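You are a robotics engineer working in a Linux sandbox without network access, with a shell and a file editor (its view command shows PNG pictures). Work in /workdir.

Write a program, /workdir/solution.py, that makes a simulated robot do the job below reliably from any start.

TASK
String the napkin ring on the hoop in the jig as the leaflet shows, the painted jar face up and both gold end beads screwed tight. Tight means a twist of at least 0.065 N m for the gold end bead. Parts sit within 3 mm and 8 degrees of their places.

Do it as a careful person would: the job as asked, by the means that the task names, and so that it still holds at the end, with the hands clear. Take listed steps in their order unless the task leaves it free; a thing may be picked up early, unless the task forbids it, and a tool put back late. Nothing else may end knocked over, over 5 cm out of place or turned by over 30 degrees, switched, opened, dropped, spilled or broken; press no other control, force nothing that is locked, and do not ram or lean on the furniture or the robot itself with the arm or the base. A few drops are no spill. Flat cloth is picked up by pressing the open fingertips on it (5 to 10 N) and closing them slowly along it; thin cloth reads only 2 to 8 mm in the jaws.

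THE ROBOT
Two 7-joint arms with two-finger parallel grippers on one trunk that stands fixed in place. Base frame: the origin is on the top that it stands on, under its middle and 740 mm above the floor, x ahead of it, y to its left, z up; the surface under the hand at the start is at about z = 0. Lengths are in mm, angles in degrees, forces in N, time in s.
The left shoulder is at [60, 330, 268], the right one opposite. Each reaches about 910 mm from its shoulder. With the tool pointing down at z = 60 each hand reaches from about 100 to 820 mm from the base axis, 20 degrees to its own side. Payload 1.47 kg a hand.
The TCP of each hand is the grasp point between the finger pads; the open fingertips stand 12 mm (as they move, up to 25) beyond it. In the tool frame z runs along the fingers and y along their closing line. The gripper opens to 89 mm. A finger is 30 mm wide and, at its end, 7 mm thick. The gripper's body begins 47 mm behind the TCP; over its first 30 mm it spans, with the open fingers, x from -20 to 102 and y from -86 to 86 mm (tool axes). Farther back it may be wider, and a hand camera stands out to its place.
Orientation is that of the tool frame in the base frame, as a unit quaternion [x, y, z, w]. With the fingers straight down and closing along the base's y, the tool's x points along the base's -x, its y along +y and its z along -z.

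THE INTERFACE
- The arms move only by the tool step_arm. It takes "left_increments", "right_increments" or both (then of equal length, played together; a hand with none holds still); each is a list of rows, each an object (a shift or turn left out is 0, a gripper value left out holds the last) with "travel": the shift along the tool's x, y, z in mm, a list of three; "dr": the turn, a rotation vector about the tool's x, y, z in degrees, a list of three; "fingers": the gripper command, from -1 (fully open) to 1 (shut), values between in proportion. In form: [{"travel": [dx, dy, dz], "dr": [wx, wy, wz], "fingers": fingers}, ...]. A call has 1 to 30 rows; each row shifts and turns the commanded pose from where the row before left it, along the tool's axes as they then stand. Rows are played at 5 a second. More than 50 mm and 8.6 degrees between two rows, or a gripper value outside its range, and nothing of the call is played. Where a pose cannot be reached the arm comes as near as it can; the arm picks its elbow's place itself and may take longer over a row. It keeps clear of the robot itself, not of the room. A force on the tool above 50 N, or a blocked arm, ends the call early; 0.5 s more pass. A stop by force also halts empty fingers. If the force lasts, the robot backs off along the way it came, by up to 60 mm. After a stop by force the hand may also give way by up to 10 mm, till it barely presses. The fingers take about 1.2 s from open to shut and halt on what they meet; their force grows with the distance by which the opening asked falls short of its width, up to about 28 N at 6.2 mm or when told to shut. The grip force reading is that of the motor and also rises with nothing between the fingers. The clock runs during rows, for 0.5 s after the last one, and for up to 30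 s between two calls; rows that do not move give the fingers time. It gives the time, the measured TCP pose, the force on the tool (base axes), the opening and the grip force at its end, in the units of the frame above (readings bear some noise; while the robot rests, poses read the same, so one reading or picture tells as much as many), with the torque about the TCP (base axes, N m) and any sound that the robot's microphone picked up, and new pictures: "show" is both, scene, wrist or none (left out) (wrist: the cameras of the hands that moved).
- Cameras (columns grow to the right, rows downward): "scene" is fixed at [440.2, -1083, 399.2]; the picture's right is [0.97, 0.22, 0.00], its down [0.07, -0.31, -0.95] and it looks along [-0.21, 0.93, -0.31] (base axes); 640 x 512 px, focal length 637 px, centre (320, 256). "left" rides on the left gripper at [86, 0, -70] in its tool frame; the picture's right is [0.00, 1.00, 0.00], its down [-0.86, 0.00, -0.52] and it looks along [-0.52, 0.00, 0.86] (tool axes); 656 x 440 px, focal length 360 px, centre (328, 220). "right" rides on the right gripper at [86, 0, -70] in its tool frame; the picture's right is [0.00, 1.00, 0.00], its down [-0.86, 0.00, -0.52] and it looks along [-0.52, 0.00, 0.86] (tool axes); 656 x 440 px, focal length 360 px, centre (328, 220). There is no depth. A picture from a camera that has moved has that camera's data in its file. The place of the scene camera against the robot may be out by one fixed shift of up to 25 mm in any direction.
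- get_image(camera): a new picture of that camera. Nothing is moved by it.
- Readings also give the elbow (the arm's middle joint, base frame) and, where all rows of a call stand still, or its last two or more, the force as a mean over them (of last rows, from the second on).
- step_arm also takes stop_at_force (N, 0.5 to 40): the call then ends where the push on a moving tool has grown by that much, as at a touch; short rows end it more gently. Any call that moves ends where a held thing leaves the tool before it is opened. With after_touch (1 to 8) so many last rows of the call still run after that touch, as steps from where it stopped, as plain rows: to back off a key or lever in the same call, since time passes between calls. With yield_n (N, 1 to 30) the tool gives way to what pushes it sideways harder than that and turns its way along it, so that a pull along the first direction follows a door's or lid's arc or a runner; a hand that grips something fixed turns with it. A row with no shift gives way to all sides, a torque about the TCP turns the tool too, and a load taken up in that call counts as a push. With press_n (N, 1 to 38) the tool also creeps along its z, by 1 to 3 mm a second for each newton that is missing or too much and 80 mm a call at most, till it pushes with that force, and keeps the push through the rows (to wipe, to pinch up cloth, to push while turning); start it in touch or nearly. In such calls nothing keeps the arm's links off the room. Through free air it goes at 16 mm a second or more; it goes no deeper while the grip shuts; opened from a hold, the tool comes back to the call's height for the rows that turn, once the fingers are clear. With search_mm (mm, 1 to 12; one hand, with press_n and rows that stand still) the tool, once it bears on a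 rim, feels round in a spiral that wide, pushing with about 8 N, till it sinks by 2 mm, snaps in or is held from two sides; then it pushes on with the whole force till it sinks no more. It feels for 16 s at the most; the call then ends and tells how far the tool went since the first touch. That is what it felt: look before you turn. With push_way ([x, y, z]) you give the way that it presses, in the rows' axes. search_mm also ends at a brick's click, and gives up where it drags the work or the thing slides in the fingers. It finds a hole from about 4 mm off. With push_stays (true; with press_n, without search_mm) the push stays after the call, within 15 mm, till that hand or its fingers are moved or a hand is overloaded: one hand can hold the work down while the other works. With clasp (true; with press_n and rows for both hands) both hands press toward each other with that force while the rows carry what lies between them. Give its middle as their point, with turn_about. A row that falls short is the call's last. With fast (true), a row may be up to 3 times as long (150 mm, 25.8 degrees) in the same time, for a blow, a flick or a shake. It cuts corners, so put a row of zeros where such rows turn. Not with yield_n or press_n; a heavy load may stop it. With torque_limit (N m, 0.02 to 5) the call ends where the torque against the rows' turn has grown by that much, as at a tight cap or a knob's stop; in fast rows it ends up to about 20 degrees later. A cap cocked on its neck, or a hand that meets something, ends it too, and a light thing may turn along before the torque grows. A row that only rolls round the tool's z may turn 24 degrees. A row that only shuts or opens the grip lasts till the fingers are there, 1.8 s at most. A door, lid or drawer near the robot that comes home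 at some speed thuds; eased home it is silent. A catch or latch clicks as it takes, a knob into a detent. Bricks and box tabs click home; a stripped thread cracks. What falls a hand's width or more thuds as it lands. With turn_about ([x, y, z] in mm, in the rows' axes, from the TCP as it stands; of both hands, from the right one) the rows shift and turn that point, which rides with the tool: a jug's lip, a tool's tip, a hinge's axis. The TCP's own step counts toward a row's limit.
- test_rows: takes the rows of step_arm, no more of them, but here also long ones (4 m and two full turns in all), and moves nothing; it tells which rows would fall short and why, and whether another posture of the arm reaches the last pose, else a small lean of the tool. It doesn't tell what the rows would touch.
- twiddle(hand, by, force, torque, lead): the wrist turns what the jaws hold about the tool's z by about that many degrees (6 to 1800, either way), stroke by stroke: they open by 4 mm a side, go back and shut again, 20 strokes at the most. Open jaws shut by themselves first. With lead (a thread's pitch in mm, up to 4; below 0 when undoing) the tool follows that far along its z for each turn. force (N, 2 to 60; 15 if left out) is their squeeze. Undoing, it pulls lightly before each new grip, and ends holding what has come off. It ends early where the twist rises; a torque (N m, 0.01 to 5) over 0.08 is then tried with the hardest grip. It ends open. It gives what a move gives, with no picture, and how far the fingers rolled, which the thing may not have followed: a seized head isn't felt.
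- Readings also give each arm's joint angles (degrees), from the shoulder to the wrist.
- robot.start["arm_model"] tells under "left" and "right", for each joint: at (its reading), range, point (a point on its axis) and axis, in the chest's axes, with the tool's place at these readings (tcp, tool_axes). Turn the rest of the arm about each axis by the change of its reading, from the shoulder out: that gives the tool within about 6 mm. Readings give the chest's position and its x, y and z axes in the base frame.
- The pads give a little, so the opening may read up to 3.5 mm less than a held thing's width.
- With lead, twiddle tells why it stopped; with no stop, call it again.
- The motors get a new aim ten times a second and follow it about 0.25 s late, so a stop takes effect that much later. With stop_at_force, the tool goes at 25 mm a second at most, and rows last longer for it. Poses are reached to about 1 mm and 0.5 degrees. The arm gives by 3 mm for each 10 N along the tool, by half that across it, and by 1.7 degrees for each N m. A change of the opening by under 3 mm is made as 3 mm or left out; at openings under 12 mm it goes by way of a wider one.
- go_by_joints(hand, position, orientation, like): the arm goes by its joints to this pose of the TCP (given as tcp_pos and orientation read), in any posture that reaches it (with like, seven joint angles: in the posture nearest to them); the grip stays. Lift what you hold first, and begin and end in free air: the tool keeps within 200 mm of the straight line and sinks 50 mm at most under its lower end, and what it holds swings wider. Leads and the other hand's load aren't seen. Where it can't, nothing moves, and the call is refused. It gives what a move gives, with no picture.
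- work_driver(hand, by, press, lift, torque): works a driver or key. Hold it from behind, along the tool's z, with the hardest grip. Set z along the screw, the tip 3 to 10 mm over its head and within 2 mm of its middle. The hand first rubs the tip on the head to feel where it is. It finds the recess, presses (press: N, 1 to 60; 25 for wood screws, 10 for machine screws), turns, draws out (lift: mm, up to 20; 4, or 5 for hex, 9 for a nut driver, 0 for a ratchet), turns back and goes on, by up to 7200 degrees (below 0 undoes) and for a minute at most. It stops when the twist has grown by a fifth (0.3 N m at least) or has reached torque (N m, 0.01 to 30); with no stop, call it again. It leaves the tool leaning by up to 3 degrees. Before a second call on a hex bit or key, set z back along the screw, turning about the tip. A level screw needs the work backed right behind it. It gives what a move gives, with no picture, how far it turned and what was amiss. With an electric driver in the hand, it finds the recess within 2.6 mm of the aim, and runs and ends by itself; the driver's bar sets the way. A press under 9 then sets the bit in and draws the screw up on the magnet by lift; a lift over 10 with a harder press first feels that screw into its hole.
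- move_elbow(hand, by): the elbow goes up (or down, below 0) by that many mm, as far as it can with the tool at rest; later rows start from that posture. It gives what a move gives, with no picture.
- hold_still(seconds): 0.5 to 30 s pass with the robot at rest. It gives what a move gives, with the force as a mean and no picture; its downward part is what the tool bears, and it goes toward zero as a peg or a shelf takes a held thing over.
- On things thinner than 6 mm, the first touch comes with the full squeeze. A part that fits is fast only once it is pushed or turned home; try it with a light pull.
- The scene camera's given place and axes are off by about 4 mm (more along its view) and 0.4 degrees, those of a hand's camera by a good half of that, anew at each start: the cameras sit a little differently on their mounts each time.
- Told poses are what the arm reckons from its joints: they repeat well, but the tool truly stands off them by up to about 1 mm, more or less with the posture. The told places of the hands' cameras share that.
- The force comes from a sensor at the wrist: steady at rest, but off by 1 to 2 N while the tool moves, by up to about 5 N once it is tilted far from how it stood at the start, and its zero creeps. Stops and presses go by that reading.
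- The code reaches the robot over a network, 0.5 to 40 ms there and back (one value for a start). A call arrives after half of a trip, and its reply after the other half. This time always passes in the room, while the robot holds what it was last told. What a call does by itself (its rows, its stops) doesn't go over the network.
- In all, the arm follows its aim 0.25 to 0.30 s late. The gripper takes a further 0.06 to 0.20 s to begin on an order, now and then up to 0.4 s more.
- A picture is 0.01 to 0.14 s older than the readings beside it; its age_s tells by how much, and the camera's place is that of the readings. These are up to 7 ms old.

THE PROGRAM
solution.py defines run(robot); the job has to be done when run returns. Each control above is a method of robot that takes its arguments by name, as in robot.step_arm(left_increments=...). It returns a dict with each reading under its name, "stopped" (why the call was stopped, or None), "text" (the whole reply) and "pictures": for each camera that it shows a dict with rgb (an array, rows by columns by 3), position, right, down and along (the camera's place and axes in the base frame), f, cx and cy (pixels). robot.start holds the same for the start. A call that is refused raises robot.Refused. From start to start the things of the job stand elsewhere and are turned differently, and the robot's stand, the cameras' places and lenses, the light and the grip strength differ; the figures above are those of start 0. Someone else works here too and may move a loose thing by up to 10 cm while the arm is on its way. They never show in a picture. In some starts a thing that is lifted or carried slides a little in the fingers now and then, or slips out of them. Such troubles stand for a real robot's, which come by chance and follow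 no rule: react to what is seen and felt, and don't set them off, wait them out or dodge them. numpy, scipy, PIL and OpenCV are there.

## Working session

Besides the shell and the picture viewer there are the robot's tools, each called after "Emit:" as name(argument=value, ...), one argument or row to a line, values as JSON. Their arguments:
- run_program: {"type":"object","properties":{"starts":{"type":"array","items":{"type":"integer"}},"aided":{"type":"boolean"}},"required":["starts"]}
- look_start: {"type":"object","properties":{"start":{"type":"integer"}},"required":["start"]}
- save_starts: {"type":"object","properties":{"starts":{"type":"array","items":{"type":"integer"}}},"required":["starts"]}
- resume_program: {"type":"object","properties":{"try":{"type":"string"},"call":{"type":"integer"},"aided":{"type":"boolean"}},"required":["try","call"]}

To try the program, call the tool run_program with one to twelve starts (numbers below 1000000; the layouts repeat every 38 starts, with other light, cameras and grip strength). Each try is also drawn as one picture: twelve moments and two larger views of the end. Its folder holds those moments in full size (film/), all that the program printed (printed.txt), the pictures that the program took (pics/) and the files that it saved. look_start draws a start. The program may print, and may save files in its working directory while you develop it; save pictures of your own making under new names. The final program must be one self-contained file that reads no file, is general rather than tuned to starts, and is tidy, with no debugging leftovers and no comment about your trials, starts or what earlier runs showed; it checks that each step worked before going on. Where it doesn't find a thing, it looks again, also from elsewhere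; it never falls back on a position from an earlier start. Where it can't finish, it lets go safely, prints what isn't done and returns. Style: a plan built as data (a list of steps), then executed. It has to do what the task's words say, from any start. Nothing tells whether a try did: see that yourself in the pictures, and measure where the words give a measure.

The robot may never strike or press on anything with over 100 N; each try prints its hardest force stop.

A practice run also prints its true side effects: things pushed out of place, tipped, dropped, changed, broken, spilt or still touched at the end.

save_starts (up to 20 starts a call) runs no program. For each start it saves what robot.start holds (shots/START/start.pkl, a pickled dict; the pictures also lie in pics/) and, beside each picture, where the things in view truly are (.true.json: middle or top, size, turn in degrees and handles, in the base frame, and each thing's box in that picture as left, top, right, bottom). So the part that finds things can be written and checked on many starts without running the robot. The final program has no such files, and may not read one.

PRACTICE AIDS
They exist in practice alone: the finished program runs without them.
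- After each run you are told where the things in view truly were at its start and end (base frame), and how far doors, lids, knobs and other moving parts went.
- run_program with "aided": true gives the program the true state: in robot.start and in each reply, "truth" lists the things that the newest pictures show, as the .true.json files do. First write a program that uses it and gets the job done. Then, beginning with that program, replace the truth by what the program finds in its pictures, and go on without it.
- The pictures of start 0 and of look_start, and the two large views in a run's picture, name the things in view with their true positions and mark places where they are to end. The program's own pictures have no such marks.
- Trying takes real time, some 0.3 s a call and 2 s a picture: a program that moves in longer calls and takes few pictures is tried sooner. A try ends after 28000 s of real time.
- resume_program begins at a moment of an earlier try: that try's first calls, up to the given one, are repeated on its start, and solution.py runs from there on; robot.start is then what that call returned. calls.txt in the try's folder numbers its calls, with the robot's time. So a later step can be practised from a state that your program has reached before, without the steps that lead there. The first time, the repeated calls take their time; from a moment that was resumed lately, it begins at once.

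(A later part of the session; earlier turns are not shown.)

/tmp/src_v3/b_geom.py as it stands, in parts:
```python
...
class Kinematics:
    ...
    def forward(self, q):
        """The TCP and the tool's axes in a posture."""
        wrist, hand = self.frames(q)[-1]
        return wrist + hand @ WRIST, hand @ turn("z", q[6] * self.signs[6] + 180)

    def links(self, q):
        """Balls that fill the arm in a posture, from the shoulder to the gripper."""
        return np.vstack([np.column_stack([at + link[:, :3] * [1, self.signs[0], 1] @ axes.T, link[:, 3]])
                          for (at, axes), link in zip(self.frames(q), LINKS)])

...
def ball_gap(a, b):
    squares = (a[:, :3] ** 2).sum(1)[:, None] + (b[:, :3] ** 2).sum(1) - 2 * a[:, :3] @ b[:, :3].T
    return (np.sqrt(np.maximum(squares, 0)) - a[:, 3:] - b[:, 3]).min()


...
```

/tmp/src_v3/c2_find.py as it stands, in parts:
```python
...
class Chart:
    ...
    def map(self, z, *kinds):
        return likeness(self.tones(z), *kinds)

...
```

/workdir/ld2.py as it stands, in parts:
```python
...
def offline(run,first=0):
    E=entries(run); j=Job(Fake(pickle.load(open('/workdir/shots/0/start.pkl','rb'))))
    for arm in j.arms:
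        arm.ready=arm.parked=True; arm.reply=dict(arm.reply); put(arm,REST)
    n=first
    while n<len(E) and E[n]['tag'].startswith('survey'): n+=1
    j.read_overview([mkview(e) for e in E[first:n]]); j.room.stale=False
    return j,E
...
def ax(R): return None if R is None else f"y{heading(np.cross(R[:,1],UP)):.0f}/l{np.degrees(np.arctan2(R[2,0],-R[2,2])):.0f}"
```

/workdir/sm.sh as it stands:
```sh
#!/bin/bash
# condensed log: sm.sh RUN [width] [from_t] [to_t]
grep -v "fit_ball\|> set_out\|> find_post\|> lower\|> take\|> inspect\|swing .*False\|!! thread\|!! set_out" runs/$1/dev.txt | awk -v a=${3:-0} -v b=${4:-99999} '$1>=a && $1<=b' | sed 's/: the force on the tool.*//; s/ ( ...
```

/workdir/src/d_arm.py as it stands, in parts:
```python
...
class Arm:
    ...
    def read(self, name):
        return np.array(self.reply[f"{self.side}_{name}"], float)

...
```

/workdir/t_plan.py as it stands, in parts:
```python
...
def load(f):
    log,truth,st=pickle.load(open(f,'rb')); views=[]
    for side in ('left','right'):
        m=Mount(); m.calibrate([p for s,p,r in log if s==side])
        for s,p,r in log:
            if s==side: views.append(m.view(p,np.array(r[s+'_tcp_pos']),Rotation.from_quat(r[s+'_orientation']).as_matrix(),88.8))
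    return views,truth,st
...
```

Emit:
run_program(
  starts=[68,42,34,35,36,37,23,29],
  aided=true,
)

```text
start 68: the program ran to its end; ended at 967 s after 574 calls; force stops 0; side effects: none; picture: runs/035_start68/film.png
truly, at the start (base frame, mm): white bead middle [68.0, -199.0, 8.0], turned 159.0 degrees; blue bead middle [162.0, -308.0, 8.0], turned 3.0 degrees; blue bead middle [88.0, -18.0, 8.0], turned -153.0 degrees; white bead middle [377.0, -156.0, 8.0], turned -11.0 degrees; jar medallion middle [401.0, -342.0, 22.0], turned -69.0 degrees; gold end bead middle [481.0, -294.0, 6.0], turned -133.0 degrees; gold end bead middle [486.0, -407.0, 6.0], turned 23.0 degrees; napkin ring leaflet middle [520.0, -99.0, 133.0], turned -46.0 degrees; medallion board middle [375.0, -351.0, 10.0], turned -69.0 degrees; brass hoop middle [272.0, -244.0, 46.0], turned -45.0 degrees; pink bead middle [156.0, -84.0, 22.0], turned -45.0 degrees; pink bead middle [155.0, -156.0, 22.0], turned -45.0 degrees; bead board middle [138.0, -103.0, 12.0], turned -45.0 degrees
truly, at the end (base frame, mm): blue bead middle [297.0, -269.0, 46.0], turned 35.0 degrees; white bead middle [297.0, -269.0, 63.0], turned -40.0 degrees; jar medallion middle [273.0, -243.0, 73.0], turned -45.0 degrees; gold end bead middle [297.0, -268.0, 81.0], turned -120.0 degrees; gold end bead middle [247.0, -219.0, 81.0], turned 38.0 degrees
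thread a white bead on the second post: the white part has slipped in the fingers
The napkin ring is strung and both end beads are tight.

start 42: the program ran to its end; ended at 671 s after 432 calls; force stops 0; side effects: none; picture: runs/035_start42/film.png
truly, at the start (base frame, mm): white bead middle [244.0, 303.0, 22.0], turned -76.0 degrees; blue bead middle [256.0, 255.0, 22.0], turned -76.0 degrees; blue bead middle [294.0, 316.0, 22.0], turned -76.0 degrees; white bead middle [345.0, 208.0, 16.0], turned 66.0 degrees; jar medallion middle [135.0, -141.0, 22.0], turned -53.0 degrees; gold end bead middle [188.0, 34.0, 6.0], turned -131.0 degrees; gold end bead middle [321.0, -61.0, 6.0], turned -154.0 degrees; napkin ring leaflet middle [512.0, 69.0, 133.0], turned -88.0 degrees; pink bead middle [307.0, 268.0, 22.0], turned -76.0 degrees; brass hoop middle [220.0, 35.0, 46.0], turned -90.0 degrees; pink bead middle [269.0, 207.0, 22.0], turned -76.0 degrees; bead board middle [281.0, 261.0, 12.0], turned -76.0 degrees
truly, at the end (base frame, mm): 
set the gold end beads out clear of the hoop: no gold part is to be seen
thread a white bead on the first post: the arm was held up (stopped (right hand): the held thing left the tool; the commanded pose is now the measured one)
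thread a white bead on the first post: the arm was held up (stopped (left hand): the arm was blocked (forearm on something outside); the commanded pose is now the measured one)
thread a white bead on the first post: the arm was held up (stopped (left hand): the arm was blocked (forearm on something outside); the commanded pose is now the measured one)
thread a white bead on the first post: the arm was held up (stopped (left hand): the arm was blocked (forearm on something outside); the commanded pose is now the measured one)
thread a white bead on the first post: the arm was held up (stopped (left hand): the arm was blocked (forearm on something outside); the commanded pose is now the measured one)
thread a white bead on the first post: the arm was held up (stopped (left hand): the arm was blocked (forearm on something outside); the commanded pose is now the measured one)
thread a white bead on the first post: the arm was held up (stopped (left hand): the arm was blocked (forearm on something outside); the commanded pose is now the measured one)
thread a white bead on the first post: the arm was held up (stopped (left hand): the arm was blocked (forearm on something outside); the commanded pose is now the measured one)
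thread a white bead on the first post: the arm was held up (stopped (left hand): the arm was blocked (forearm on something outside); the commanded pose is now the measured one)
thread a white bead on the first post: the arm was held up (stopped (left hand): the arm was blocked (forearm on something outside); the commanded pose is now the measured one)
thread a white bead on the first post: the arm was held up (stopped (left hand): the arm was blocked (forearm on something outside); the commanded pose is now the measured one)
thread a white bead on the first post: the arm was held up (stopped (left hand): the arm was blocked (forearm on something outside); the commanded pose is now the measured one)
Not done: thread a white bead on the first post; thread a white bead on the second post; lay the medallion over both posts; set a gold end bead on the first post; screw the first gold end bead tight; set a gold end bead on the second post; screw the second gold end bead tight; look the ring over and draw the hands clear.

start 34: the program ran to its end; ended at 891 s after 526 calls; force stops 0; side effects: none; picture: runs/035_start34/film.png
truly, at the start (base frame, mm): white bead middle [84.0, -86.0, 22.0], turned -45.0 degrees; blue bead middle [59.0, -127.0, 8.0], turned -63.0 degrees; blue bead middle [91.0, -11.0, 8.0], turned 35.0 degrees; white bead middle [249.0, -149.0, 8.0], turned 118.0 degrees; jar medallion middle [455.0, -420.0, 22.0], turned -79.0 degrees; gold end bead middle [469.0, -279.0, 6.0], turned 30.0 degrees; gold end bead middle [504.0, -286.0, 6.0], turned 154.0 degrees; napkin ring leaflet middle [490.0, -85.0, 133.0], turned -45.0 degrees; brass hoop middle [272.0, -244.0, 46.0], turned -45.0 degrees; medallion board middle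 [429.0, -425.0, 10.0], turned -79.0 degrees; pink bead middle [156.0, -84.0, 22.0], turned -45.0 degrees; pink bead middle [155.0, -156.0, 22.0], turned -45.0 degrees; bead board middle [138.0, -103.0, 12.0], turned -45.0 degrees
truly, at the end (base frame, mm): white bead middle [248.0, -219.0, 63.0], turned -160.0 degrees; blue bead middle [247.0, -219.0, 46.0], turned -92.0 degrees; blue bead middle [296.0, -269.0, 46.0], turned -54.0 degrees; white bead middle [297.0, -269.0, 63.0], turned -21.0 degrees; jar medallion middle [272.0, -243.0, 73.0], turned -45.0 degrees; gold end bead middle [247.0, -219.0, 81.0], turned -53.0 degrees; gold end bead middle [297.0, -269.0, 81.0], turned -92.0 degrees
The napkin ring is strung and both end beads are tight.

start 35: the program ran to its end; ended at 1685 s after 1129 calls; force stops 0; side effects: none; picture: runs/035_start35/film.png
truly, at the start (base frame, mm): white bead middle [54.0, -130.0, 22.0], turned -28.0 degrees; blue bead middle [168.0, -104.0, 16.0], turned 122.0 degrees; blue bead middle [120.0, 10.0, 8.0], turned -69.0 degrees; white bead middle [338.0, -207.0, 8.0], turned 117.0 degrees; jar medallion middle [411.0, -318.0, 22.0], turned -53.0 degrees; gold end bead middle [196.0, -206.0, 6.0], turned -135.0 degrees; gold end bead middle [455.0, -448.0, 6.0], turned -51.0 degrees; napkin ring leaflet middle [440.0, -21.0, 133.0], turned -30.0 degrees; medallion board middle [390.0, -334.0, 10.0], turned -53.0 degrees; brass hoop middle [272.0, -244.0, 46.0], turned -45.0 degrees; pink bead middle [123.0, -108.0, 22.0], turned -28.0 degrees; pink bead middle [143.0, -177.0, 22.0], turned -28.0 degrees; bead board middle [111.0, -131.0, 12.0], turned -28.0 degrees
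truly, at the end (base frame, mm): white bead middle [54.0, -130.0, 22.0], turned -28.0 degrees; blue bead middle [296.0, -269.0, 46.0], turned 24.0 degrees; blue bead middle [297.0, -268.0, 63.0], turned -9.0 degrees; white bead middle [338.0, -207.0, 8.0], turned 117.0 degrees; jar medallion middle [411.0, -318.0, 22.0], turned -53.0 degrees; gold end bead middle [196.0, -206.0, 6.0], turned -135.0 degrees; gold end bead middle [455.0, -448.0, 6.0], turned -51.0 degrees
thread a blue bead on the first post: no blue part is to be seen
thread a blue bead on the first post: there is no clear way for the arm
thread a blue bead on the first post: the hand was held up (stopped in row 4 (right hand): the arm was blocked (forearm on something outside); the commanded pose is now the measured one)
thread a blue bead on the first post: the hand was held up (stopped in row 4 (right hand): the arm was blocked (forearm on something outside); the commanded pose is now the measured one)
thread a blue bead on the first post: the hand was held up (stopped in row 4 (right hand): the arm was blocked (forearm on something outside); the commanded pose is now the measured one)
thread a blue bead on the first post: the hand was held up (stopped in row 4 (right hand): the arm was blocked (forearm on something outside); the commanded pose is now the measured one)
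thread a blue bead on the first post: the hand was held up (None)
thread a blue bead on the first post: the hand was held up (stopped in row 4 (right hand): the arm was blocked (forearm on something outside); the commanded pose is now the measured one)
thread a blue bead on the first post: the hand was held up (None)
thread a blue bead on the second post: no blue part is to be seen
thread a blue bead on the second post: no blue part is to be seen
thread a blue bead on the second post: no blue part is to be seen
thread a blue bead on the second post: no blue part is to be seen
thread a blue bead on the second post: no blue part is to be seen
thread a blue bead on the second post: no blue part is to be seen
thread a blue bead on the second post: no blue part is to be seen
thread a blue bead on the second post: no blue part is to be seen
thread a blue bead on the second post: no blue part is to be seen
thread a blue bead on the second post: no blue part is to be seen
thread a blue bead on the second post: no blue part is to be seen
thread a blue bead on the second post: no blue part is to be seen
Not done: thread a blue bead on the second post; thread a white bead on the first post; thread a white bead on the second post; lay the medallion over both posts; set a gold end bead on the first post; screw the first gold end bead tight; set a gold end bead on the second post; screw the second gold end bead tight; look the ring over and draw the hands clear.

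start 36: the program ran to its end; ended at 851 s after 505 calls; force stops 0; side effects: none; picture: runs/035_start36/film.png
truly, at the start (base frame, mm): white bead middle [264.0, -185.0, 8.0], turned 157.0 degrees; blue bead middle [172.0, -218.0, 8.0], turned 33.0 degrees; blue bead middle [139.0, 6.0, 8.0], turned -27.0 degrees; white bead middle [351.0, -214.0, 8.0], turned 2.0 degrees; jar medallion middle [441.0, -325.0, 22.0], turned -62.0 degrees; gold end bead middle [303.0, -397.0, 6.0], turned 143.0 degrees; gold end bead middle [377.0, -466.0, 6.0], turned 89.0 degrees; napkin ring leaflet middle [408.0, -1.0, 133.0], turned -39.0 degrees; brass hoop middle [272.0, -244.0, 46.0], turned -45.0 degrees; medallion board middle [417.0, -338.0, 10.0], turned -62.0 degrees; pink bead middle [156.0, -84.0, 22.0], turned -45.0 degrees; pink bead middle [155.0, -156.0, 22.0], turned -45.0 degrees; bead board middle [138.0, -103.0, 12.0], turned -45.0 degrees
truly, at the end (base frame, mm): white bead middle [247.0, -219.0, 63.0], turned -63.0 degrees; blue bead middle [296.0, -269.0, 46.0], turned -102.0 degrees; blue bead middle [247.0, -220.0, 46.0], turned -157.0 degrees; white bead middle [297.0, -269.0, 63.0], turned 167.0 degrees; jar medallion middle [272.0, -243.0, 73.0], turned -45.0 degrees; gold end bead middle [247.0, -219.0, 81.0], turned 162.0 degrees; gold end bead middle [297.0, -269.0, 81.0], turned 90.0 degrees
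The napkin ring is strung and both end beads are tight.

start 37: the program ran to its end; ended at 957 s after 570 calls; force stops 0; side effects: none; picture: runs/035_start37/film.png
truly, at the start (base frame, mm): white bead middle [115.0, -226.0, 8.0], turned -36.0 degrees; blue bead middle [62.0, -164.0, 8.0], turned 37.0 degrees; blue bead middle [101.0, 43.0, 8.0], turned 33.0 degrees; white bead middle [346.0, -322.0, 8.0], turned 121.0 degrees; jar medallion middle [419.0, -384.0, 22.0], turned -33.0 degrees; gold end bead middle [307.0, -425.0, 6.0], turned -70.0 degrees; gold end bead middle [496.0, -336.0, 6.0], turned -10.0 degrees; napkin ring leaflet middle [496.0, -64.0, 133.0], turned -34.0 degrees; medallion board middle [405.0, -407.0, 10.0], turned -33.0 degrees; brass hoop middle [272.0, -244.0, 46.0], turned -45.0 degrees; pink bead middle [156.0, -84.0, 22.0], turned -45.0 degrees; pink bead middle [155.0, -156.0, 22.0], turned -45.0 degrees; bead board middle [138.0, -103.0, 12.0], turned -45.0 degrees
truly, at the end (base frame, mm): white bead middle [248.0, -219.0, 63.0], turned -45.0 degrees; blue bead middle [247.0, -220.0, 46.0], turned -122.0 degrees; blue bead middle [298.0, -269.0, 46.0], turned 119.0 degrees; white bead middle [297.0, -268.0, 63.0], turned 140.0 degrees; jar medallion middle [273.0, -243.0, 73.0], turned -45.0 degrees; gold end bead middle [247.0, -219.0, 81.0], turned -52.0 degrees; gold end bead middle [297.0, -269.0, 81.0], turned -13.0 degrees
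The napkin ring is strung and both end beads are tight.

start 23: the program ran to its end; ended at 1030 s after 619 calls; force stops 0; side effects: none; picture: runs/035_start23/film.png
truly, at the start (base frame, mm): white bead middle [737.0, 246.0, 22.0], turned -167.0 degrees; blue bead middle [770.0, 180.0, 16.0], turned -77.0 degrees; blue bead middle [822.0, -36.0, 8.0], turned 140.0 degrees; white bead middle [635.0, -7.0, 8.0], turned -155.0 degrees; jar medallion middle [324.0, 105.0, 22.0], turned -157.0 degrees; gold end bead middle [418.0, 44.0, 6.0], turned 100.0 degrees; gold end bead middle [271.0, -6.0, 6.0], turned 114.0 degrees; napkin ring leaflet middle [572.0, -225.0, 133.0], turned -164.0 degrees; medallion board middle [313.0, 130.0, 10.0], turned -157.0 degrees; brass hoop middle [535.0, 80.0, 46.0], turned 180.0 degrees; pink bead middle [640.0, 223.0, 22.0], turned -167.0 degrees; pink bead middle [701.0, 184.0, 22.0], turned -167.0 degrees; bead board middle [695.0, 209.0, 12.0], turned -167.0 degrees
truly, at the end (base frame, mm): white bead middle [501.0, 79.0, 63.0], turned 148.0 degrees; blue bead middle [500.0, 79.0, 46.0], turned -143.0 degrees; blue bead middle [570.0, 80.0, 46.0], turned 97.0 degrees; white bead middle [571.0, 80.0, 63.0], turned -96.0 degrees; jar medallion middle [536.0, 79.0, 73.0], turned 0.0 degrees; gold end bead middle [570.0, 80.0, 81.0], turned 91.0 degrees; gold end bead middle [500.0, 80.0, 81.0], turned -55.0 degrees
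lay the medallion over both posts: the medallion part doesn't go down the post
set a gold end bead on the first post: there is no clear way for the arm
set a gold end bead on the first post: there is no clear way for the arm
set a gold end bead on the first post: there is no clear way for the arm
set a gold end bead on the first post: there is no clear way for the arm
The napkin ring is strung and both end beads are tight.

start 29: the program ran to its end; ended at 1027 s after 604 calls; force stops 0; side effects: none; picture: runs/035_start29/film.png
truly, at the start (base frame, mm): white bead middle [681.0, 216.0, 8.0], turned -89.0 degrees; blue bead middle [631.0, 205.0, 22.0], turned 149.0 degrees; blue bead middle [804.0, -8.0, 8.0], turned -42.0 degrees; white bead middle [528.0, -35.0, 8.0], turned -143.0 degrees; jar medallion middle [434.0, 173.0, 22.0], turned -164.0 degrees; gold end bead middle [360.0, -34.0, 6.0], turned 7.0 degrees; gold end bead middle [264.0, 133.0, 6.0], turned -163.0 degrees; medallion board middle [427.0, 199.0, 10.0], turned -164.0 degrees; napkin ring leaflet middle [619.0, -168.0, 133.0], turned -179.0 degrees; brass hoop middle [535.0, 80.0, 46.0], turned 180.0 degrees; pink bead middle [589.0, 230.0, 22.0], turned 149.0 degrees; pink bead middle [605.0, 160.0, 22.0], turned 149.0 degrees; bead board middle [618.0, 182.0, 12.0], turned 149.0 degrees
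truly, at the end (base frame, mm): white bead middle [501.0, 79.0, 63.0], turned 83.0 degrees; blue bead middle [500.0, 79.0, 46.0], turned -30.0 degrees; blue bead middle [571.0, 80.0, 46.0], turned -143.0 degrees; white bead middle [570.0, 80.0, 63.0], turned -157.0 degrees; jar medallion middle [536.0, 79.0, 73.0], turned 0.0 degrees; gold end bead middle [570.0, 80.0, 81.0], turned 68.0 degrees; gold end bead middle [500.0, 80.0, 81.0], turned -96.0 degrees
lay the medallion over both posts: the medallion part doesn't go down the post
The napkin ring is strung and both end beads are tight.
```

```bash
cd /workdir; ./sm.sh 035_start42 200 | tail -70
```

```text
 445 #296 = spot_ball (v65) white [346. 208. 15.] (6 6 4) -> ([346. 208. 15.] 1.80) 
 453 #300 = spot_ball (v65 v66) white [344. 210. 15.] (15 15 11) -> ([345.3 208. 15.7] 1.66) 
 453 #300 = spot_ball (v65 v66) white [345.3 208. 15.7] (6 6 4) -> ([345.3 208. 15.7] 1.74) 
 453 #300 = find_hole -> ([0.04 0. 1.] 2.23) tilt 2
 453 #300 < inspect -> True white[345. 207.8 16.] TRUE white bea [345, 208, 16] y66 t0
 453 #300 < set_out -> (Hold(white[345. 207.8 16.] right y-30/l0 at[0. 0. 19.1] then 0.0 direct)) 
 462 #305 = spot_ball (v67) white [345.02 207.82 16.] (6 6 0) -> ([345.02 207.82 16.] 1.81) 
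 467 #307 = feel right [344.74 207.59 35.15] -> False p[345.1 206.5 35.2] F[0. 0.2 -0.2] Mz0.010 w30.4 
 471 #309 < take -> None p[344.7 207. 93.4] F[0.1 0.7 -0.2] Mz0.010 w17.2 at[0.86 0. 19.1]
 473 #310 ## go_by_joints stopped (right hand): the held thing left the tool; the commanded pose is now the measured one ['stopped (right hand): the held thing left the tool; the commanded pose is now
 473 #310 !! find_post the arm was held up (stopped (right hand): the held thing left the tool; the commanded pose is now the measured one)
 475 #312 > thread white 0
 475 #312 > survey 
 525 #355 < survey -> None medallion[129. -144. 13.] yaw 128.0 | blue[250. -8. 15.] | white[330. 180. 7.] | white[244. 302. 22.] | white[696. 640. 15.] | white[132. -74. 22.] | white[318. 340. 22.] | 
 541 #358 = spot_ball (v80) white [330. 180. 15.] (15 15 11) -> ([333. 180. 11.7] 1.99) 
 541 #358 = spot_ball (v80) white [333. 180. 11.7] (6 6 4) -> ([333. 180. 11.7] 2.00) 
 547 #362 = spot_ball (v80 v81) white [330. 180. 15.] (15 15 11) -> ([331.7 179.3 8.3] 1.97) 
 547 #362 = spot_ball (v80 v81) white [331.7 179.3 8.3] (6 6 4) -> ([331.7 179.3 8.3] 1.90) 
 547 #362 = find_hole -> ([-0.85 -0.04 0.52] 1.18) tilt 59
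 547 #362 < inspect -> True white[331.6 179.1 8.4] tilt 59 az -177 TRUE white bea [331, 179, 8] y99 t114
 554 #366 = spot_ball (v82) white [331.64 179.1 8.4] (6 6 0) -> ([331.64 179.1 8.4] 1.80) 
 560 #368 = feel left [333.92 171.91 30.51] -> False p[334. 172.1 30.5] F[0.5 0.1 0.5] Mz0.010 w29.5 
 564 #370 < take -> None p[331.6 179.7 87.7] F[0.4 0.1 0.2] Mz0.000 w17.6 at[-10.21 0. 20.78]
 564 #370 > put_down 
 576 #375 = feel left [306.02 -246. 18.81] -> True p[305.7 -245. 28.4] F[0.9 -0.2 1.2] Mz0.010 w17.6 row26
 583 #380 = spot_ball (v83) white [318. -246. 15.] (15 15 11) -> ([315.4 -244.7 14.2] 1.89) 
 583 #380 = spot_ball (v83) white [315.4 -244.7 14.2] (6 6 4) -> ([315.1 -244.7 14.] 1.85) 
 589 #384 = spot_ball (v83 v84) white [318. -246. 15.] (15 15 11) -> ([320. -245. 8.] 1.87) 
 589 #384 = spot_ball (v83 v84) white [320. -245. 8.] (6 6 4) -> ([320. -245. 8.] 1.92) 
 589 #384 = find_hole -> ([-0.76 -0.65 0.07] 0.21) tilt 86
 593 #388 = find_hole -> ([0.25 0.84 0.48] 1.56) tilt 61
 593 #388 < inspect -> True white[319.5 -244.7 8.4] tilt 61 az 73 yaw 180.0 TRUE white bea [319, -246, 8] y-9 t114
 599 #392 = spot_ball (v86) white [319.52 -244.71 8.4] (6 6 0) -> ([320.22 -244.41 8.4] 1.85) 
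 604 #394 = feel left [322.35 -237.39 30.51] -> False p[322.6 -237.5 30.] F[0.8 -0.4 1.2] Mz0.030 w30.8 
 608 #396 < take -> None p[320.1 -244.9 87.2] F[1.1 -0.1 0.7] Mz0.030 w16.4 at[-10.4 -0. 20.35]
 608 #396 > put_down 
 619 #401 ## go_by_joints stopped (left hand): the arm was blocked (forearm on something outside); the commanded pose is now the measured one []
 619 #401 !! put_down the arm was held up (stopped (left hand): the arm was blocked (forearm on something outside); the commanded pose is now the measured one)
 620 #402 > put_down 
 622 #403 ## go_by_joints stopped (left hand): the arm was blocked (forearm on something outside); the commanded pose is now the measured one []
 622 #403 !! put_down the arm was held up (stopped (left hand): the arm was blocked (forearm on something outside); the commanded pose is now the measured one)
 623 #404 > put_down 
 626 #405 ## go_by_joints stopped (left hand): the arm was blocked (forearm on something outside); the commanded pose is now the measured one []
 626 #405 !! put_down the arm was held up (stopped (left hand): the arm was blocked (forearm on something outside); the commanded pose is now the measured one)
 627 #406 > put_down 
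 630 #407 ## go_by_joints stopped (left hand): the arm was blocked (forearm on something outside); the commanded pose is now the measured one []
 630 #407 !! put_down the arm was held up (stopped (left hand): the arm was blocked (forearm on something outside); the commanded pose is now the measured one)
 630 #408 > put_down 
 633 #409 ## go_by_joints stopped (left hand): the arm was blocked (forearm on something outside); the commanded pose is now the measured one []
 633 #409 !! put_down the arm was held up (stopped (left hand): the arm was blocked (forearm on something outside); the commanded pose is now the measured one)
 634 #410 > put_down 
 637 #411 ## go_by_joints stopped (left hand): the arm was blocked (forearm on something outside); the commanded pose is now the measured one []
 637 #411 !! put_down the arm was held up (stopped (left hand): the arm was blocked (forearm on something outside); the commanded pose is now the measured one)
 638 #412 > put_down 
 640 #413 ## go_by_joints stopped (left hand): the arm was blocked (forearm on something outside); the commanded pose is now the measured one []
 640 #413 !! put_down the arm was held up (stopped (left hand): the arm was blocked (forearm on something outside); the commanded pose is now the measured one)
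 641 #414 > put_down 
 644 #415 ## go_by_joints stopped (left hand): the arm was blocked (forearm on something outside); the commanded pose is now the measured one []
 644 #415 !! put_down the arm was held up (stopped (left hand): the arm was blocked (forearm on something outside); the commanded pose is now the measured one)
 644 #416 > put_down 
 647 #417 ## go_by_joints stopped (left hand): the arm was blocked (forearm on something outside); the commanded pose is now the measured one []
 647 #417 !! put_down the arm was held up (stopped (left hand): the arm was blocked (forearm on something outside); the commanded pose is now the measured one)
 648 #418 > put_down 
 650 #419 ## go_by_joints stopped (left hand): the arm was blocked (forearm on something outside); the commanded pose is now the measured one []
 650 #419 !! put_down the arm was held up (stopped (left hand): the arm was blocked (forearm on something outside); the commanded pose is now the measured one)
 651 #420 > put_down 
 654 #421 ## go_by_joints stopped (left hand): the arm was blocked (forearm on something outside); the commanded pose is now the measured one []
 654 #421 !! put_down the arm was held up (stopped (left hand): the arm was blocked (forearm on something outside); the commanded pose is now the measured one)
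 656 #422 = feel left [351.2 -272.2 0.] -> True p[351. -273.4 99.3] F[1.7 2.5 1.9] Mz-0.360 w16.4 row7: the arm was blocked (forearm on something outside); the commanded pose is now the measured one
 671 #432 END cpu 127 real 1335 pics 87
```

View /workdir/runs/035_start42/film.png

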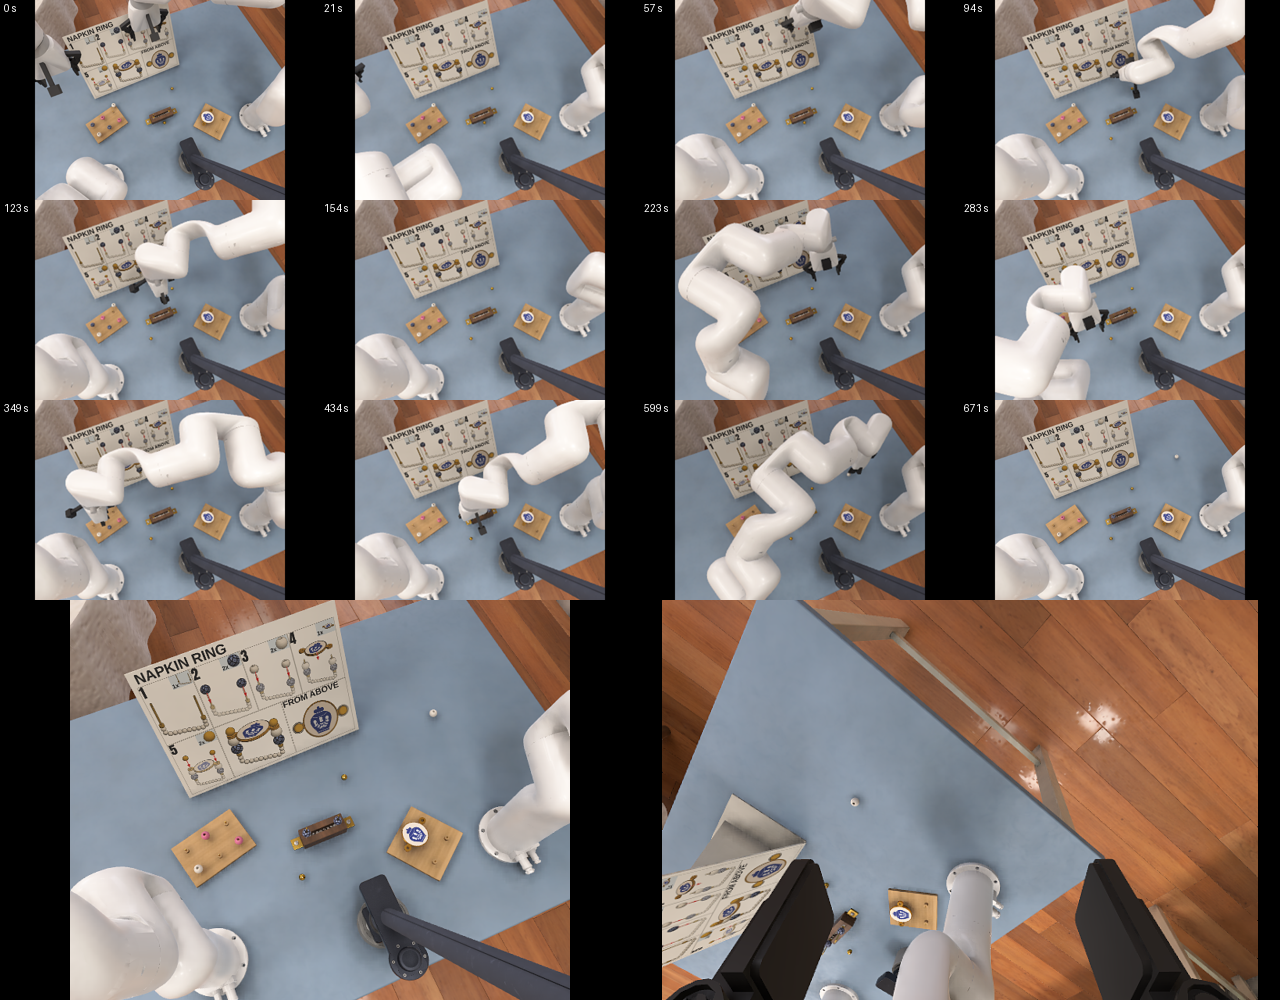

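```bash
cd /workdir; grep -n "set_out\|> take\|put_down" runs/035_start42/dev.txt | awk '$2>470' | head -20 | cut -c1-220; cat ld2.py; cat t_c.py | head -40; sed -n '395,404p' runs/035_start42/calls.txt | cut -c1-400
```

```text
153:  475 #312   > set_out  white (0)
165:  547 #362    > take  Hold(white[331.6 179.1   8.4] tilt 59 az -177 left y108/l8 at[-10.5   0.   20.8] then -5.0 RESTAGE)
170:  564 #370    > put_down 
183:  593 #388    > take  Hold(white[ 319.5 -244.7    8.4] tilt 61 az 73 yaw 180.0 left y-107/l8 at[-10.5   0.   20.8] then 70.0 RESTAGE)
188:  608 #396    > put_down 
190:  619 #401     !! put_down the arm was held up (stopped (left hand): the arm was blocked (forearm on something outside); the commanded pose is now the measured one)
191:  619 #401    !! set_out the arm was held up (stopped (left hand): the arm was blocked (forearm on something outside); the commanded pose is now the measured one)
193:  620 #402  > put_down 
195:  622 #403   !! put_down the arm was held up (stopped (left hand): the arm was blocked (forearm on something outside); the commanded pose is now the measured one)
196:  623 #404  > put_down 
198:  626 #405   !! put_down the arm was held up (stopped (left hand): the arm was blocked (forearm on something outside); the commanded pose is now the measured one)
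199:  627 #406  > put_down 
201:  630 #407   !! put_down the arm was held up (stopped (left hand): the arm was blocked (forearm on something outside); the commanded pose is now the measured one)
202:  630 #408  > put_down 
204:  633 #409   !! put_down the arm was held up (stopped (left hand): the arm was blocked (forearm on something outside); the commanded pose is now the measured one)
205:  634 #410  > put_down 
207:  637 #411   !! put_down the arm was held up (stopped (left hand): the arm was blocked (forearm on something outside); the commanded pose is now the measured one)
208:  638 #412  > put_down 
210:  640 #413   !! put_down the arm was held up (stopped (left hand): the arm was blocked (forearm on something outside); the commanded pose is now the measured one)
211:  641 #414  > put_down 
import pickle,glob,os,sys,warnings
exec(''.join(open('/workdir/src/'+f).read() for f in ('a_head.py','b_geom.py','c1_view.py','c2_find.py','c3_close.py','d_arm.py','e_bench.py','f_hands.py','g_job.py')))
import dv
np.set_printoptions(suppress=True,linewidth=200,precision=2)
def entries(run): return pickle.load(open(f'/workdir/runs/{run}/log.pkl','rb'))
def mkview(e):
    m=Mount(); m.at,m.axes,m.table=e['mount']; pic=dict(e['pic']); pic['rgb']=cv2.imdecode(pic['rgb'],1)
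    v=m.view(pic,*e['pose'],e['opening']); v.e=e; v.raw=pic['rgb']; return v
def groups(run,pred=lambda tag:tag!='survey'):
    G={}
    for e in entries(run):
        if pred(e['tag']): G.setdefault(e['tag'],[]).append(e)
    return G
def face(v,c,half=13,n=130):
    a=(np.arange(n)-(n-1)/2)/n*2*half
    P=c+grid(a,a)[:,::-1].reshape(n,n,2)@v.facing(c)
    return np.uint8(np.clip(np.nan_to_num(cv2.remap(np.float32(v.raw),np.float32(v.project(P)-0.5),None,cv2.INTER_CUBIC)),0,255))
def true_hole(t): return -UP if not t['tilt'] else None
class Fake:
    def __init__(s,st): s.start=st
def offline(run,first=0):
    E=entries(run); j=Job(Fake(pickle.load(open('/workdir/shots/0/start.pkl','rb'))))
    for arm in j.arms:
        arm.ready=arm.parked=True; arm.reply=dict(arm.reply); put(arm,REST)
    n=first
    while n<len(E) and E[n]['tag'].startswith('survey'): n+=1
    j.read_overview([mkview(e) for e in E[first:n]]); j.room.stale=False
    return j,E
def put(arm,q,w=88.8):
    p,R=arm.kinematics.forward(q); arm.aim=(p,R)
    arm.reply.update({f'{arm.side}_joint angles':q,f'{arm.side}_gripper_width':w,f'{arm.side}_tcp_pos':p,f'{arm.side}_orientation':Rotation.from_matrix(R).as_quat()})
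def ax(R): return None if R is None else f"y{heading(np.cross(R[:,1],UP)):.0f}/l{np.degrees(np.arctan2(R[2,0],-R[2,2])):.0f}"
exec(open("ld2.py").read())
import re,collections
D=[]
for run in ('024_start3','024_start4'):
    out,st=pickle.load(open(f'runs/{run}/b.pkl','rb'))
    for d in out:
        m=re.search(r'row (\d) \(row \d: (.*?); short by ([\d.]+) mm',d['text'])
        d['row'],d['why'],d['r']=(int(m[1]),m[2],float(m[3])) if m else (0,'',0); d['st']=st; D.append(d)
if __name__=='__main__':
  print(collections.Counter((d['row'],d['why']) for d in D))
  for key in sorted({(d['side'],d['c'][1]) for d in D}):
    print(key,' cells: z27/z85/z140(/open)  columns: yaw rel 0(camera inward?)..315')
    for az in sorted({d['az'] for d in D if (d['side'],d['c'][1])==key}):
        s=''
        for yaw in range(0,360,45):
            s+='/'.join(('%.0f'%d['r']+{'m':'','y':'b'}.get(d['why'][-1:],'?') if d['row']==2 else '-') for d in D if (d['side'],d['c'][1],d['az'],d['yaw'])==key+(az,yaw)).ljust(19 if yaw%90==0 else 15)
        print('%4d '%az,s)
395 606.1 s step_arm
396 608.2 s step_arm
397 613.0 s go_by_joints
398 614.6 s go_by_joints
399 615.9 s go_by_joints
400 617.1 s go_by_joints
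401 618.6 s go_by_joints
402 619.6 s step_arm
403 622.1 s go_by_joints
404 623.1 s step_arm
```

```bash
cd /workdir; ./sm.sh 035_start35 210 | grep -v "spot_ball" | head -120
```

```text
 0 #0 > get_ready 
 14 #9 > survey 
 59 #52 < survey -> None medallion[411. -318. 24.] yaw 128.0 | blue[120. 10. 7.] | blue[168. -102. 15.] | blue[156. -112. 7.] | blue[178. -90. 22.] | blue[294. -304. 15.] | white[336. -208. 7.] | white[52. -130
 87 #61 = find_hole -> ([0.95 -0.29 0.12] 0.45) tilt 97
 95 #67 = find_hole -> ([0.95 -0.33 0.] 0.42) tilt 90
 103 #73 = find_hole -> ([0.95 -0.33 0.] 0.42) tilt 90
 111 #77 = find_hole -> ([-0.92 0.34 -0.21] 0.47) tilt 78
 119 #83 = find_hole -> ([-0.92 0.34 -0.21] 0.47) tilt 78
 123 #86 = find_hole -> ([-0.92 0.34 -0.21] 0.47) tilt 78
 131 #91 = find_hole -> ([-0.92 0.34 -0.21] 0.56) tilt 78
 131 #91 < inspect -> True gold[196. -205.5 5.4] TRUE gold end [196, -206, 6] y-135 t0
 155 #105 = find_hole -> ([0.51 -0.31 0.8] 0.25) tilt 143
 159 #108 = find_hole -> ([0.4 0.74 -0.54] 0.27) tilt 57
 164 #112 = find_hole -> ([-0.72 -0.45 -0.52] 0.30) tilt 58
 167 #115 = find_hole -> ([0.38 -0.76 -0.52] 0.31) tilt 59
 169 #117 = find_hole -> ([0.38 -0.76 -0.52] 0.31) tilt 59
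 176 #122 = find_hole -> ([0.38 -0.76 -0.52] 0.31) tilt 59
 182 #126 = find_hole -> ([-0.31 -0.74 -0.59] 0.34) tilt 54
 182 #126 < inspect -> True gold[455.3 -448.4 5.4] TRUE gold end [455, -448, 6] y-51 t0
 182 #126 < set_out -> (Hold(gold[196. -205.5 5.4] left y15/l0 at[0. 0. 21.7] then 0.0 direct) Hold(gold[455.3 -448.4 5.4] right y-180/l0 at[0. 0. 21.7] then 0.0 direct)) 
 182 #126 > thread blue 0
 194 #134 < inspect -> False blue[120. 10. 7.] TRUE blue bead [176, -33, 9] y-32 t38
 203 #141 = find_hole -> ([0.04 0. 1.] 1.09) tilt 2
 203 #141 < inspect -> True blue[167.4 -104.1 16.] TRUE blue bead [168, -104, 16] y122 t0
 203 #141 < set_out -> (Hold(blue[167.4 -104.1 16.] left y90/l0 at[0. 0. 19.1] then 0.0 direct)) 
 240 #161 = feel left [167.49 -103.91 35.14] -> False p[167. -103.7 35.] F[0.2 0.3 0.2] Mz0.010 w29.6 
 244 #163 < take -> None p[167.7 -103.8 93.8] F[-0.1 0.5 -0.1] Mz0.000 w16.7 at[0.11 -0. 19.]
 250 #169 = spot_post (v32 v33) [297.49 -268.01 81.] 64 -> ([296.64 -269.16 81.] 0.69) 
 250 #169 < find_post -> [296.64 -269.16 81.] 
 253 #173 = weight left -> 0.10 
 268 #176 = feel left [296.76 -269.2 59.12] -> True p[297.1 -269.3 65.1] F[0.1 0.5 0.8] Mz0.010 w16.3 row4
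 271 #178 > threaded blue 0
 274 #182 < threaded -> False TRUE blue bead [296, -269, 46] y24 t0 TRUE brass hoo [272, -244, 46] y-45 t0
 274 #182 > thread blue 0
 274 #182 > thread blue 0
 274 #182 > survey 
 324 #225 < survey -> None medallion[411. -318. 24.] yaw 126.0 | blue[178. -32. 7.] | blue[24. 58. 22.] | blue[280. -294. 7.] | white[336. -206. 7.] | white[52. -130. 22.] | white[374. -410. 22.] | white[400. -
 350 #233 = find_hole -> ([-0.11 -0.63 -0.77] 1.44) tilt 40
 350 #233 < inspect -> True blue[178.2 -32.6 8.4] tilt 40 az -99 TRUE blue bead [178, -32, 9] y-30 t40
 363 #240 = feel right [180.07 -20.66 28.25] -> False p[180.4 -20.4 27.8] F[0.8 -0.2 -0.1] Mz-0.020 w30.4 
 367 #242 < take -> None p[181.1 -15.3 85.8] F[0.6 0.2 -0.7] Mz-0.010 w16.3 at[-10.94 -0. 20.53]
 367 #242 > put_down 
 371 #244 ## REFUSED right [73. 0. 6. 149. -5. 13. -10.] -> [57. 9. 12. 155. -32. -19. 12.] [138. 124. 83.] w 16.3 it found no way there; nothing moved
 371 #244 ## NOWAY there is no clear way for the arm right [73. 0. 6. 149. -5. 13. -10.] -> [57. 9. 12. 155. -32. -19. 12.] [138. 124. 83.] y-90/l35
 371 #244 !! put_down there is no clear way for the arm
 375 #245 > put_down 
 383 #249 ## step_arm row4: the arm was blocked (forearm on something outside); the commanded pose is now the measured one []
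 383 #249 !! put_down the hand was held up (row4: the arm was blocked (forearm on something outside); the commanded pose is now the measured one)
 384 #250 > put_down 
 387 #252 ## step_arm row4: the arm was blocked (forearm on something outside); the commanded pose is now the measured one []
 387 #252 !! put_down the hand was held up (row4: the arm was blocked (forearm on something outside); the commanded pose is now the measured one)
 388 #253 > put_down 
 391 #255 ## step_arm row4: the arm was blocked (forearm on something outside); the commanded pose is now the measured one []
 391 #255 !! put_down the hand was held up (row4: the arm was blocked (forearm on something outside); the commanded pose is now the measured one)
 392 #256 > put_down 
 395 #258 ## step_arm row4: the arm was blocked (forearm on something outside); the commanded pose is now the measured one []
 395 #258 !! put_down the hand was held up (row4: the arm was blocked (forearm on something outside); the commanded pose is now the measured one)
 396 #259 > put_down 
 399 #261 !! put_down the hand was held up (None)
 400 #262 > put_down 
 402 #264 ## step_arm row4: the arm was blocked (forearm on something outside); the commanded pose is now the measured one []
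 402 #264 !! put_down the hand was held up (row4: the arm was blocked (forearm on something outside); the commanded pose is now the measured one)
 404 #265 > put_down 
 406 #267 !! put_down the hand was held up (None)
 407 #268 > put_down 
 416 #271 = feel right [122.44 151.41 22.09] -> True p[126.9 161.8 40.2] F[0.7 -0.1 -0.2] Mz-0.050 w16.3 row28: the arm was blocked (forearm on something outside); the commanded pose is now the measured one
 419 #273 > thread blue 0
 434 #281 = find_hole -> ([-0.05 0.04 1.] 1.25) tilt 4
 434 #281 < inspect -> True blue[124.5 159.6 8.] yaw -150.0 TRUE blue bead [124, 160, 8] y91 t0
 434 #281 < set_out -> (Hold(blue[124.5 159.6 8.] yaw -150.0 right y-180/l0 at[0. 0. 19.1] then 0.0 direct)) 
 446 #286 = feel right [124.39 160.32 27.14] -> False p[124.7 160. 27.] F[0.8 0. -0.5] Mz-0.010 w30.0 
 450 #288 < take -> None p[124.8 160.1 85.] F[0.6 -0.3 -0.4] Mz0.000 w17.3 at[-0.31 -0. 18.9]
 460 #297 = spot_post (v55 v56) [296.64 -269.16 81.] 64 -> ([296.89 -268.66 81.] 0.52) 
 460 #297 < find_post -> [296.89 -268.66 81.] 
 464 #301 = weight right -> 0.30 
 473 #303 = feel right [296.82 -268.96 59.28] -> True p[297.1 -268.2 81.2] F[0.7 0.3 -0.1] Mz-0.010 w17.3 row14
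 476 #305 > threaded blue 0
 479 #309 < threaded -> True TRUE blue bead [296, -269, 46] y24 t0 TRUE brass hoo [272, -244, 46] y-45 t0
 479 #309 > thread blue 1
 479 #309 > thread blue 1
 479 #309 > survey 
 525 #350 < survey -> None medallion[411. -318. 24.] yaw 128.0 | blue[262. 136. 7.] | white[336. -208. 7.] | white[50. -132. 15.] | white[378. -414. 22.] | white[80. -480. 22.] | white[92. -492. 22.] | pink[118
 567 #365 < inspect -> False blue[262. 136. 7.] TRUE napkin ri [402, -42, 133] y-21 t0
 567 #365 > thread blue 1
 567 #365 > survey 
 615 #409 < survey -> None medallion[411. -318. 24.] yaw 128.0 | blue[296. -306. 22.] | blue[232. 508. 15.] | blue[208. 530. 7.] | blue[316. -240. 15.] | white[336. -206. 7.] | white[54. -130. 22.] | white[366.
 658 #430 < inspect -> False blue[296. -306. 22.] TRUE blue bead [296, -269, 46] y24 t0
 674 #442 < inspect -> False blue[232. 508. 15.] TRUE white bea [54, -130, 22] y-28 t0
 685 #450 < inspect -> False blue[208. 530. 7.] TRUE white bea [54, -130, 22] y-28 t0
 721 #472 < inspect -> False blue[316. -240. 15.] TRUE white bea [338, -207, 8] y117 t0
 721 #472 > thread blue 1
 721 #472 > survey 
 770 #516 < survey -> None medallion[411. -318. 24.] yaw 128.0 | blue[246. -186. 7.] | blue[70. 14. 22.] | blue[-12. -290. 22.] | white[336. -206. 7.] | white[52. -130. 22.] | white[376. -412. 22.] | white[318.
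 808 #533 < inspect -> False blue[246. -186. 7.] TRUE gold end [196, -206, 6] y-135 t0
 818 #539 < inspect -> False blue[70. 14. 22.] TRUE pink bead [123, -108, 22] y-28 t0
 828 #545 < inspect -> False blue[-12. -290. 22.] TRUE white bea [54, -130, 22] y-28 t0
 828 #545 > thread blue 1
 828 #545 > survey 
 828 #545 ## NOWAY there is no clear way for the arm right [142. -22. 1. 170. 3. 70. 1.] -> [-12. -44. -0. 144. -9. 56. 21.] [400. -431. 335.] y150/l25
 836 #546 ## REFUSED right [137. -43. 3. 146. 17. 83. 4.] -> [135. -63. 3. 122. 30. 96. 9.] [-161. -313. 520.] w 88.3 it found no way there; nothing moved
 836 #546 ## NOWAY there is no clear way for the arm right [137. -43. 3. 146. 17. 83. 4.] -> [6. -16. 0. 128. -13. 38. 24.] [565. -299. 331.] y170/l31
 844 #547 ## REFUSED right [132. -57. -8. 126. 17. 85. 29.] -> [119. -53. -36. 130. 59. 96. 34.] [-38. -118. 576.] w 88.3 it found no way there; nothing moved
 887 #584 < survey -> None medallion[411. -318. 24.] yaw 126.0 | blue[308. -306. 7.] | white[336. -208. 7.] | white[50. -132. 15.] | white[306. 430. 22.] | white[122. 456. 15.] | white[130. 144. 7.] | pink[118.
 944 #615 < inspect -> False blue[308. -306. 7.] TRUE blue bead [296, -269, 46] y24 t0
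 944 #615 > thread blue 1
 944 #615 > survey 
 987 #654 < survey -> None medallion[411. -318. 24.] yaw 126.0 | blue[28. 56. 7.] | blue[276. -292. 7.] | white[336. -206. 7.] | white[52. -130. 22.] | white[364. -398. 22.] | white[400. -246. 22.] | white[346.
 1011 #661 < inspect -> False blue[28. 56. 7.] TRUE white bea [54, -130, 22] y-28 t0
 1058 #689 < inspect -> False blue[276. -292. 7.] TRUE blue bead [296, -269, 46] y24 t0
 1058 #689 > thread blue 1
 1058 #689 > survey 
 1100 #730 < survey -> None medallion[411. -318. 24.] yaw 128.0 | blue[246. -184. 7.] | white[336. -208. 7.] | white[48. -130. 15.] | white[376. -414. 22.] | white[82. -482. 22.] | white[354. -390. 22.] | pink[
 1145 #752 < inspect -> False blue[246. -184. 7.] TRUE gold end [196, -206, 6] y-135 t0
 1145 #752 > thread blue 1
 1145 #752 > survey 
 1193 #794 < survey -> None medallion[411. -318. 24.] yaw 126.0 | blue[234. 504. 7.] | blue[296. -306. 22.] | blue[26. 56. 15.] | blue[316. -242. 15.] | white[336. -206. 7.] | white[48. -132. 15.] | white[378. 
 1227 #808 < inspect -> False blue[234. 504. 7.] TRUE white bea [54, -130, 22] y-28 t0
 1278 #840 < inspect -> False blue[296. -306. 22.] TRUE blue bead [296, -269, 46] y24 t0
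 1287 #845 < inspect -> False blue[26. 56. 15.] TRUE white bea [54, -130, 22] y-28 t0
 1309 #859 < inspect -> False blue[316. -242. 15.] TRUE white bea [338, -207, 8] y117 t0
```

```bash
cd /workdir; cat > t_r.py <<'E'
exec(open("ld2.py").read())
run=sys.argv[1]; t0,t1=map(float,sys.argv[2:4])
j,E=offline(run)
M=pickle.load(open(f'runs/{run}/moves.pkl','rb'))
for t,k,r in M:
    if t0<=t<=t1:
        arm=j.arms[k['hand']=='right']; q=np.array(r[f"{k['hand']}_joint angles"])
        L=arm.kinematics.links(q); p,R=arm.kinematics.forward(q)
        out=[]
        for n,c in j.room.things.items():
            g=[ball_gap(L[i:i+1],c) for i in range(len(L))]
            if min(g)<40: out.append((n if isinstance(n,str) else n.kind,int(np.argmin(g)),round(min(g))))
        print(round(t),k['hand'],q.round(),'goal',np.round(k['like']),p.round(),ax(R),out,'table',int(np.argmin(L[:,2]-L[:,3])),round((L[:,2]-L[:,3]).min()))
print([a.kinematics.shoulder for a in j.arms])
E
python t_r.py 035_start42 608 640; python t_r.py 035_start35 365 420; grep "arm was blocked" runs/035_start35/dev.txt | head -2 | cut -c1-300; grep -n "threaded blue 0" -A3 runs/035_start35/dev.txt | head -8 | cut -c1-220
```

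```text
613 left [66. 44.  0. 83. -0. 43. 99.] goal [66. 44.  1. 83. -0. 43. 99.] [ 328. -293.   70.] y-148/l-2 [] table 21 200
615 left [61. 42.  7. 93.  0. 19. 58.] goal [62. 42.  6. 93.  1. 19. 58.] [ 331. -327.   79.] y171/l10 [] table 21 193
616 left [58. 45. 12. 99.  3. -5. 31.] goal [58. 45. 12. 99.  2. -5. 31.] [ 325. -348.   77.] y142/l32 [] table 21 165
617 left [ 54.  48.  18. 106.   4. -28.   5.] goal [ 54.  48.  18. 106.   3. -28.   5.] [ 318. -348.   96.] y119/l55 [] table 17 124
619 left [ 49.  55.  24. 115.   9. -60. -20.] goal [ 48.  58.  26. 118.  10. -66. -24.] [ 338. -280.   84.] y119/l71 [('hoop', 17, 21)] table 17 53
622 left [ 49.  55.  24. 115.   9. -62. -20.] goal [ 48.  58.  26. 118.  10. -66. -24.] [ 342. -277.   91.] y120/l73 [('hoop', 17, 21)] table 17 52
626 left [ 49.  55.  24. 115.  10. -64. -21.] goal [ 48.  58.  26. 118.  10. -66. -24.] [ 347. -275.  100.] y120/l74 [('hoop', 17, 22)] table 17 54
630 left [ 49.  55.  24. 115.  10. -64. -22.] goal [ 48.  58.  26. 118.  10. -66. -24.] [ 350. -274.  103.] y121/l75 [('hoop', 17, 22)] table 17 53
633 left [ 49.  55.  24. 115.  10. -65. -22.] goal [ 48.  58.  26. 118.  10. -66. -24.] [ 352. -272.  103.] y121/l75 [('hoop', 17, 21)] table 17 53
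637 left [ 49.  55.  24. 115.  10. -65. -22.] goal [ 48.  58.  26. 118.  10. -66. -24.] [ 349. -273.  105.] y121/l75 [('hoop', 17, 21)] table 17 53
640 left [ 49.  54.  24. 115.   9. -65. -21.] goal [ 48.  58.  26. 118.  10. -66. -24.] [ 347. -274.  106.] y121/l75 [('hoop', 17, 22)] table 17 53
[array([ 60.1, 330. , 267.8]), array([  60.1, -330. ,  267.8])]
369 right [ 73.  -5.   3. 148.   0.  38.  -6.] goal [ 68.  -5.   8. 148.   1.  38.  -6.] [151.  29.  92.] y-98/l-1 [] table 0 212
371 right [ 73.   0.   6. 149.  -5.  13. -10.] goal [ 65.  -0.  13. 149.  -5.  13. -10.] [147. 104.  95.] y-87/l17 [] table 0 212
378 right [ 71.  10.   8. 133.   2.  36. -47.] goal [ 70.  10.   9. 133.   2.  36. -46.] [141. 116.  75.] y-57/l3 [] table 21 207
380 right [ 64.  21.  15. 116.   9.  59. -82.] goal [ 67.  21.  12. 116.  10.  59. -83.] [108. 123.  75.] y-23/l9 [] table 21 197
382 right [  58.   37.   16.   92.   14.   78. -143.] goal [  60.   37.   13.   92.   15.   79. -144.] [144. 162.  82.] y30/l35 [('leaflet', 17, 20)] table 21 183
385 right [  57.   38.   16.   92.   13.   79. -143.] goal [  60.   37.   13.   92.   15.   79. -144.] [143. 163.  83.] y30/l35 [('leaflet', 17, 22)] table 21 184
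389 right [  57.   38.   17.   92.   13.   78. -143.] goal [  60.   37.   13.   92.   15.   79. -144.] [143. 163.  83.] y30/l35 [('leaflet', 17, 20)] table 21 183
393 right [  58.   38.   16.   92.   14.   79. -143.] goal [  60.   37.   13.   92.   15.   79. -144.] [142. 163.  82.] y30/l35 [('leaflet', 17, 21)] table 21 183
397 right [  57.   37.   17.   92.   13.   78. -143.] goal [  60.   37.   13.   92.   15.   79. -144.] [142. 163.  83.] y30/l35 [('leaflet', 17, 21)] table 21 184
401 right [  56.   38.   18.   92.   13.   78. -142.] goal [  60.   37.   13.   92.   15.   79. -144.] [142. 162.  83.] y30/l35 [('leaflet', 17, 20)] table 21 183
405 right [  57.   37.   17.   92.   13.   78. -143.] goal [  60.   37.   13.   92.   15.   79. -144.] [142. 163.  82.] y30/l35 [('leaflet', 17, 21)] table 21 183
409 right [  57.   37.   18.   92.   13.   78. -142.] goal [  60.   37.   13.   92.   15.   79. -144.] [143. 163.  83.] y30/l35 [('leaflet', 17, 21)] table 21 184
[array([ 60.1, 330. , 267.8]), array([  60.1, -330. ,  267.8])]
  383 #249      ## step_arm stopped in row 4 (right hand): the arm was blocked (forearm on something outside); the commanded pose is now the measured one []
  383 #249   !! put_down the hand was held up (stopped in row 4 (right hand): the arm was blocked (forearm on something outside); the commanded pose is now the measured one)
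```

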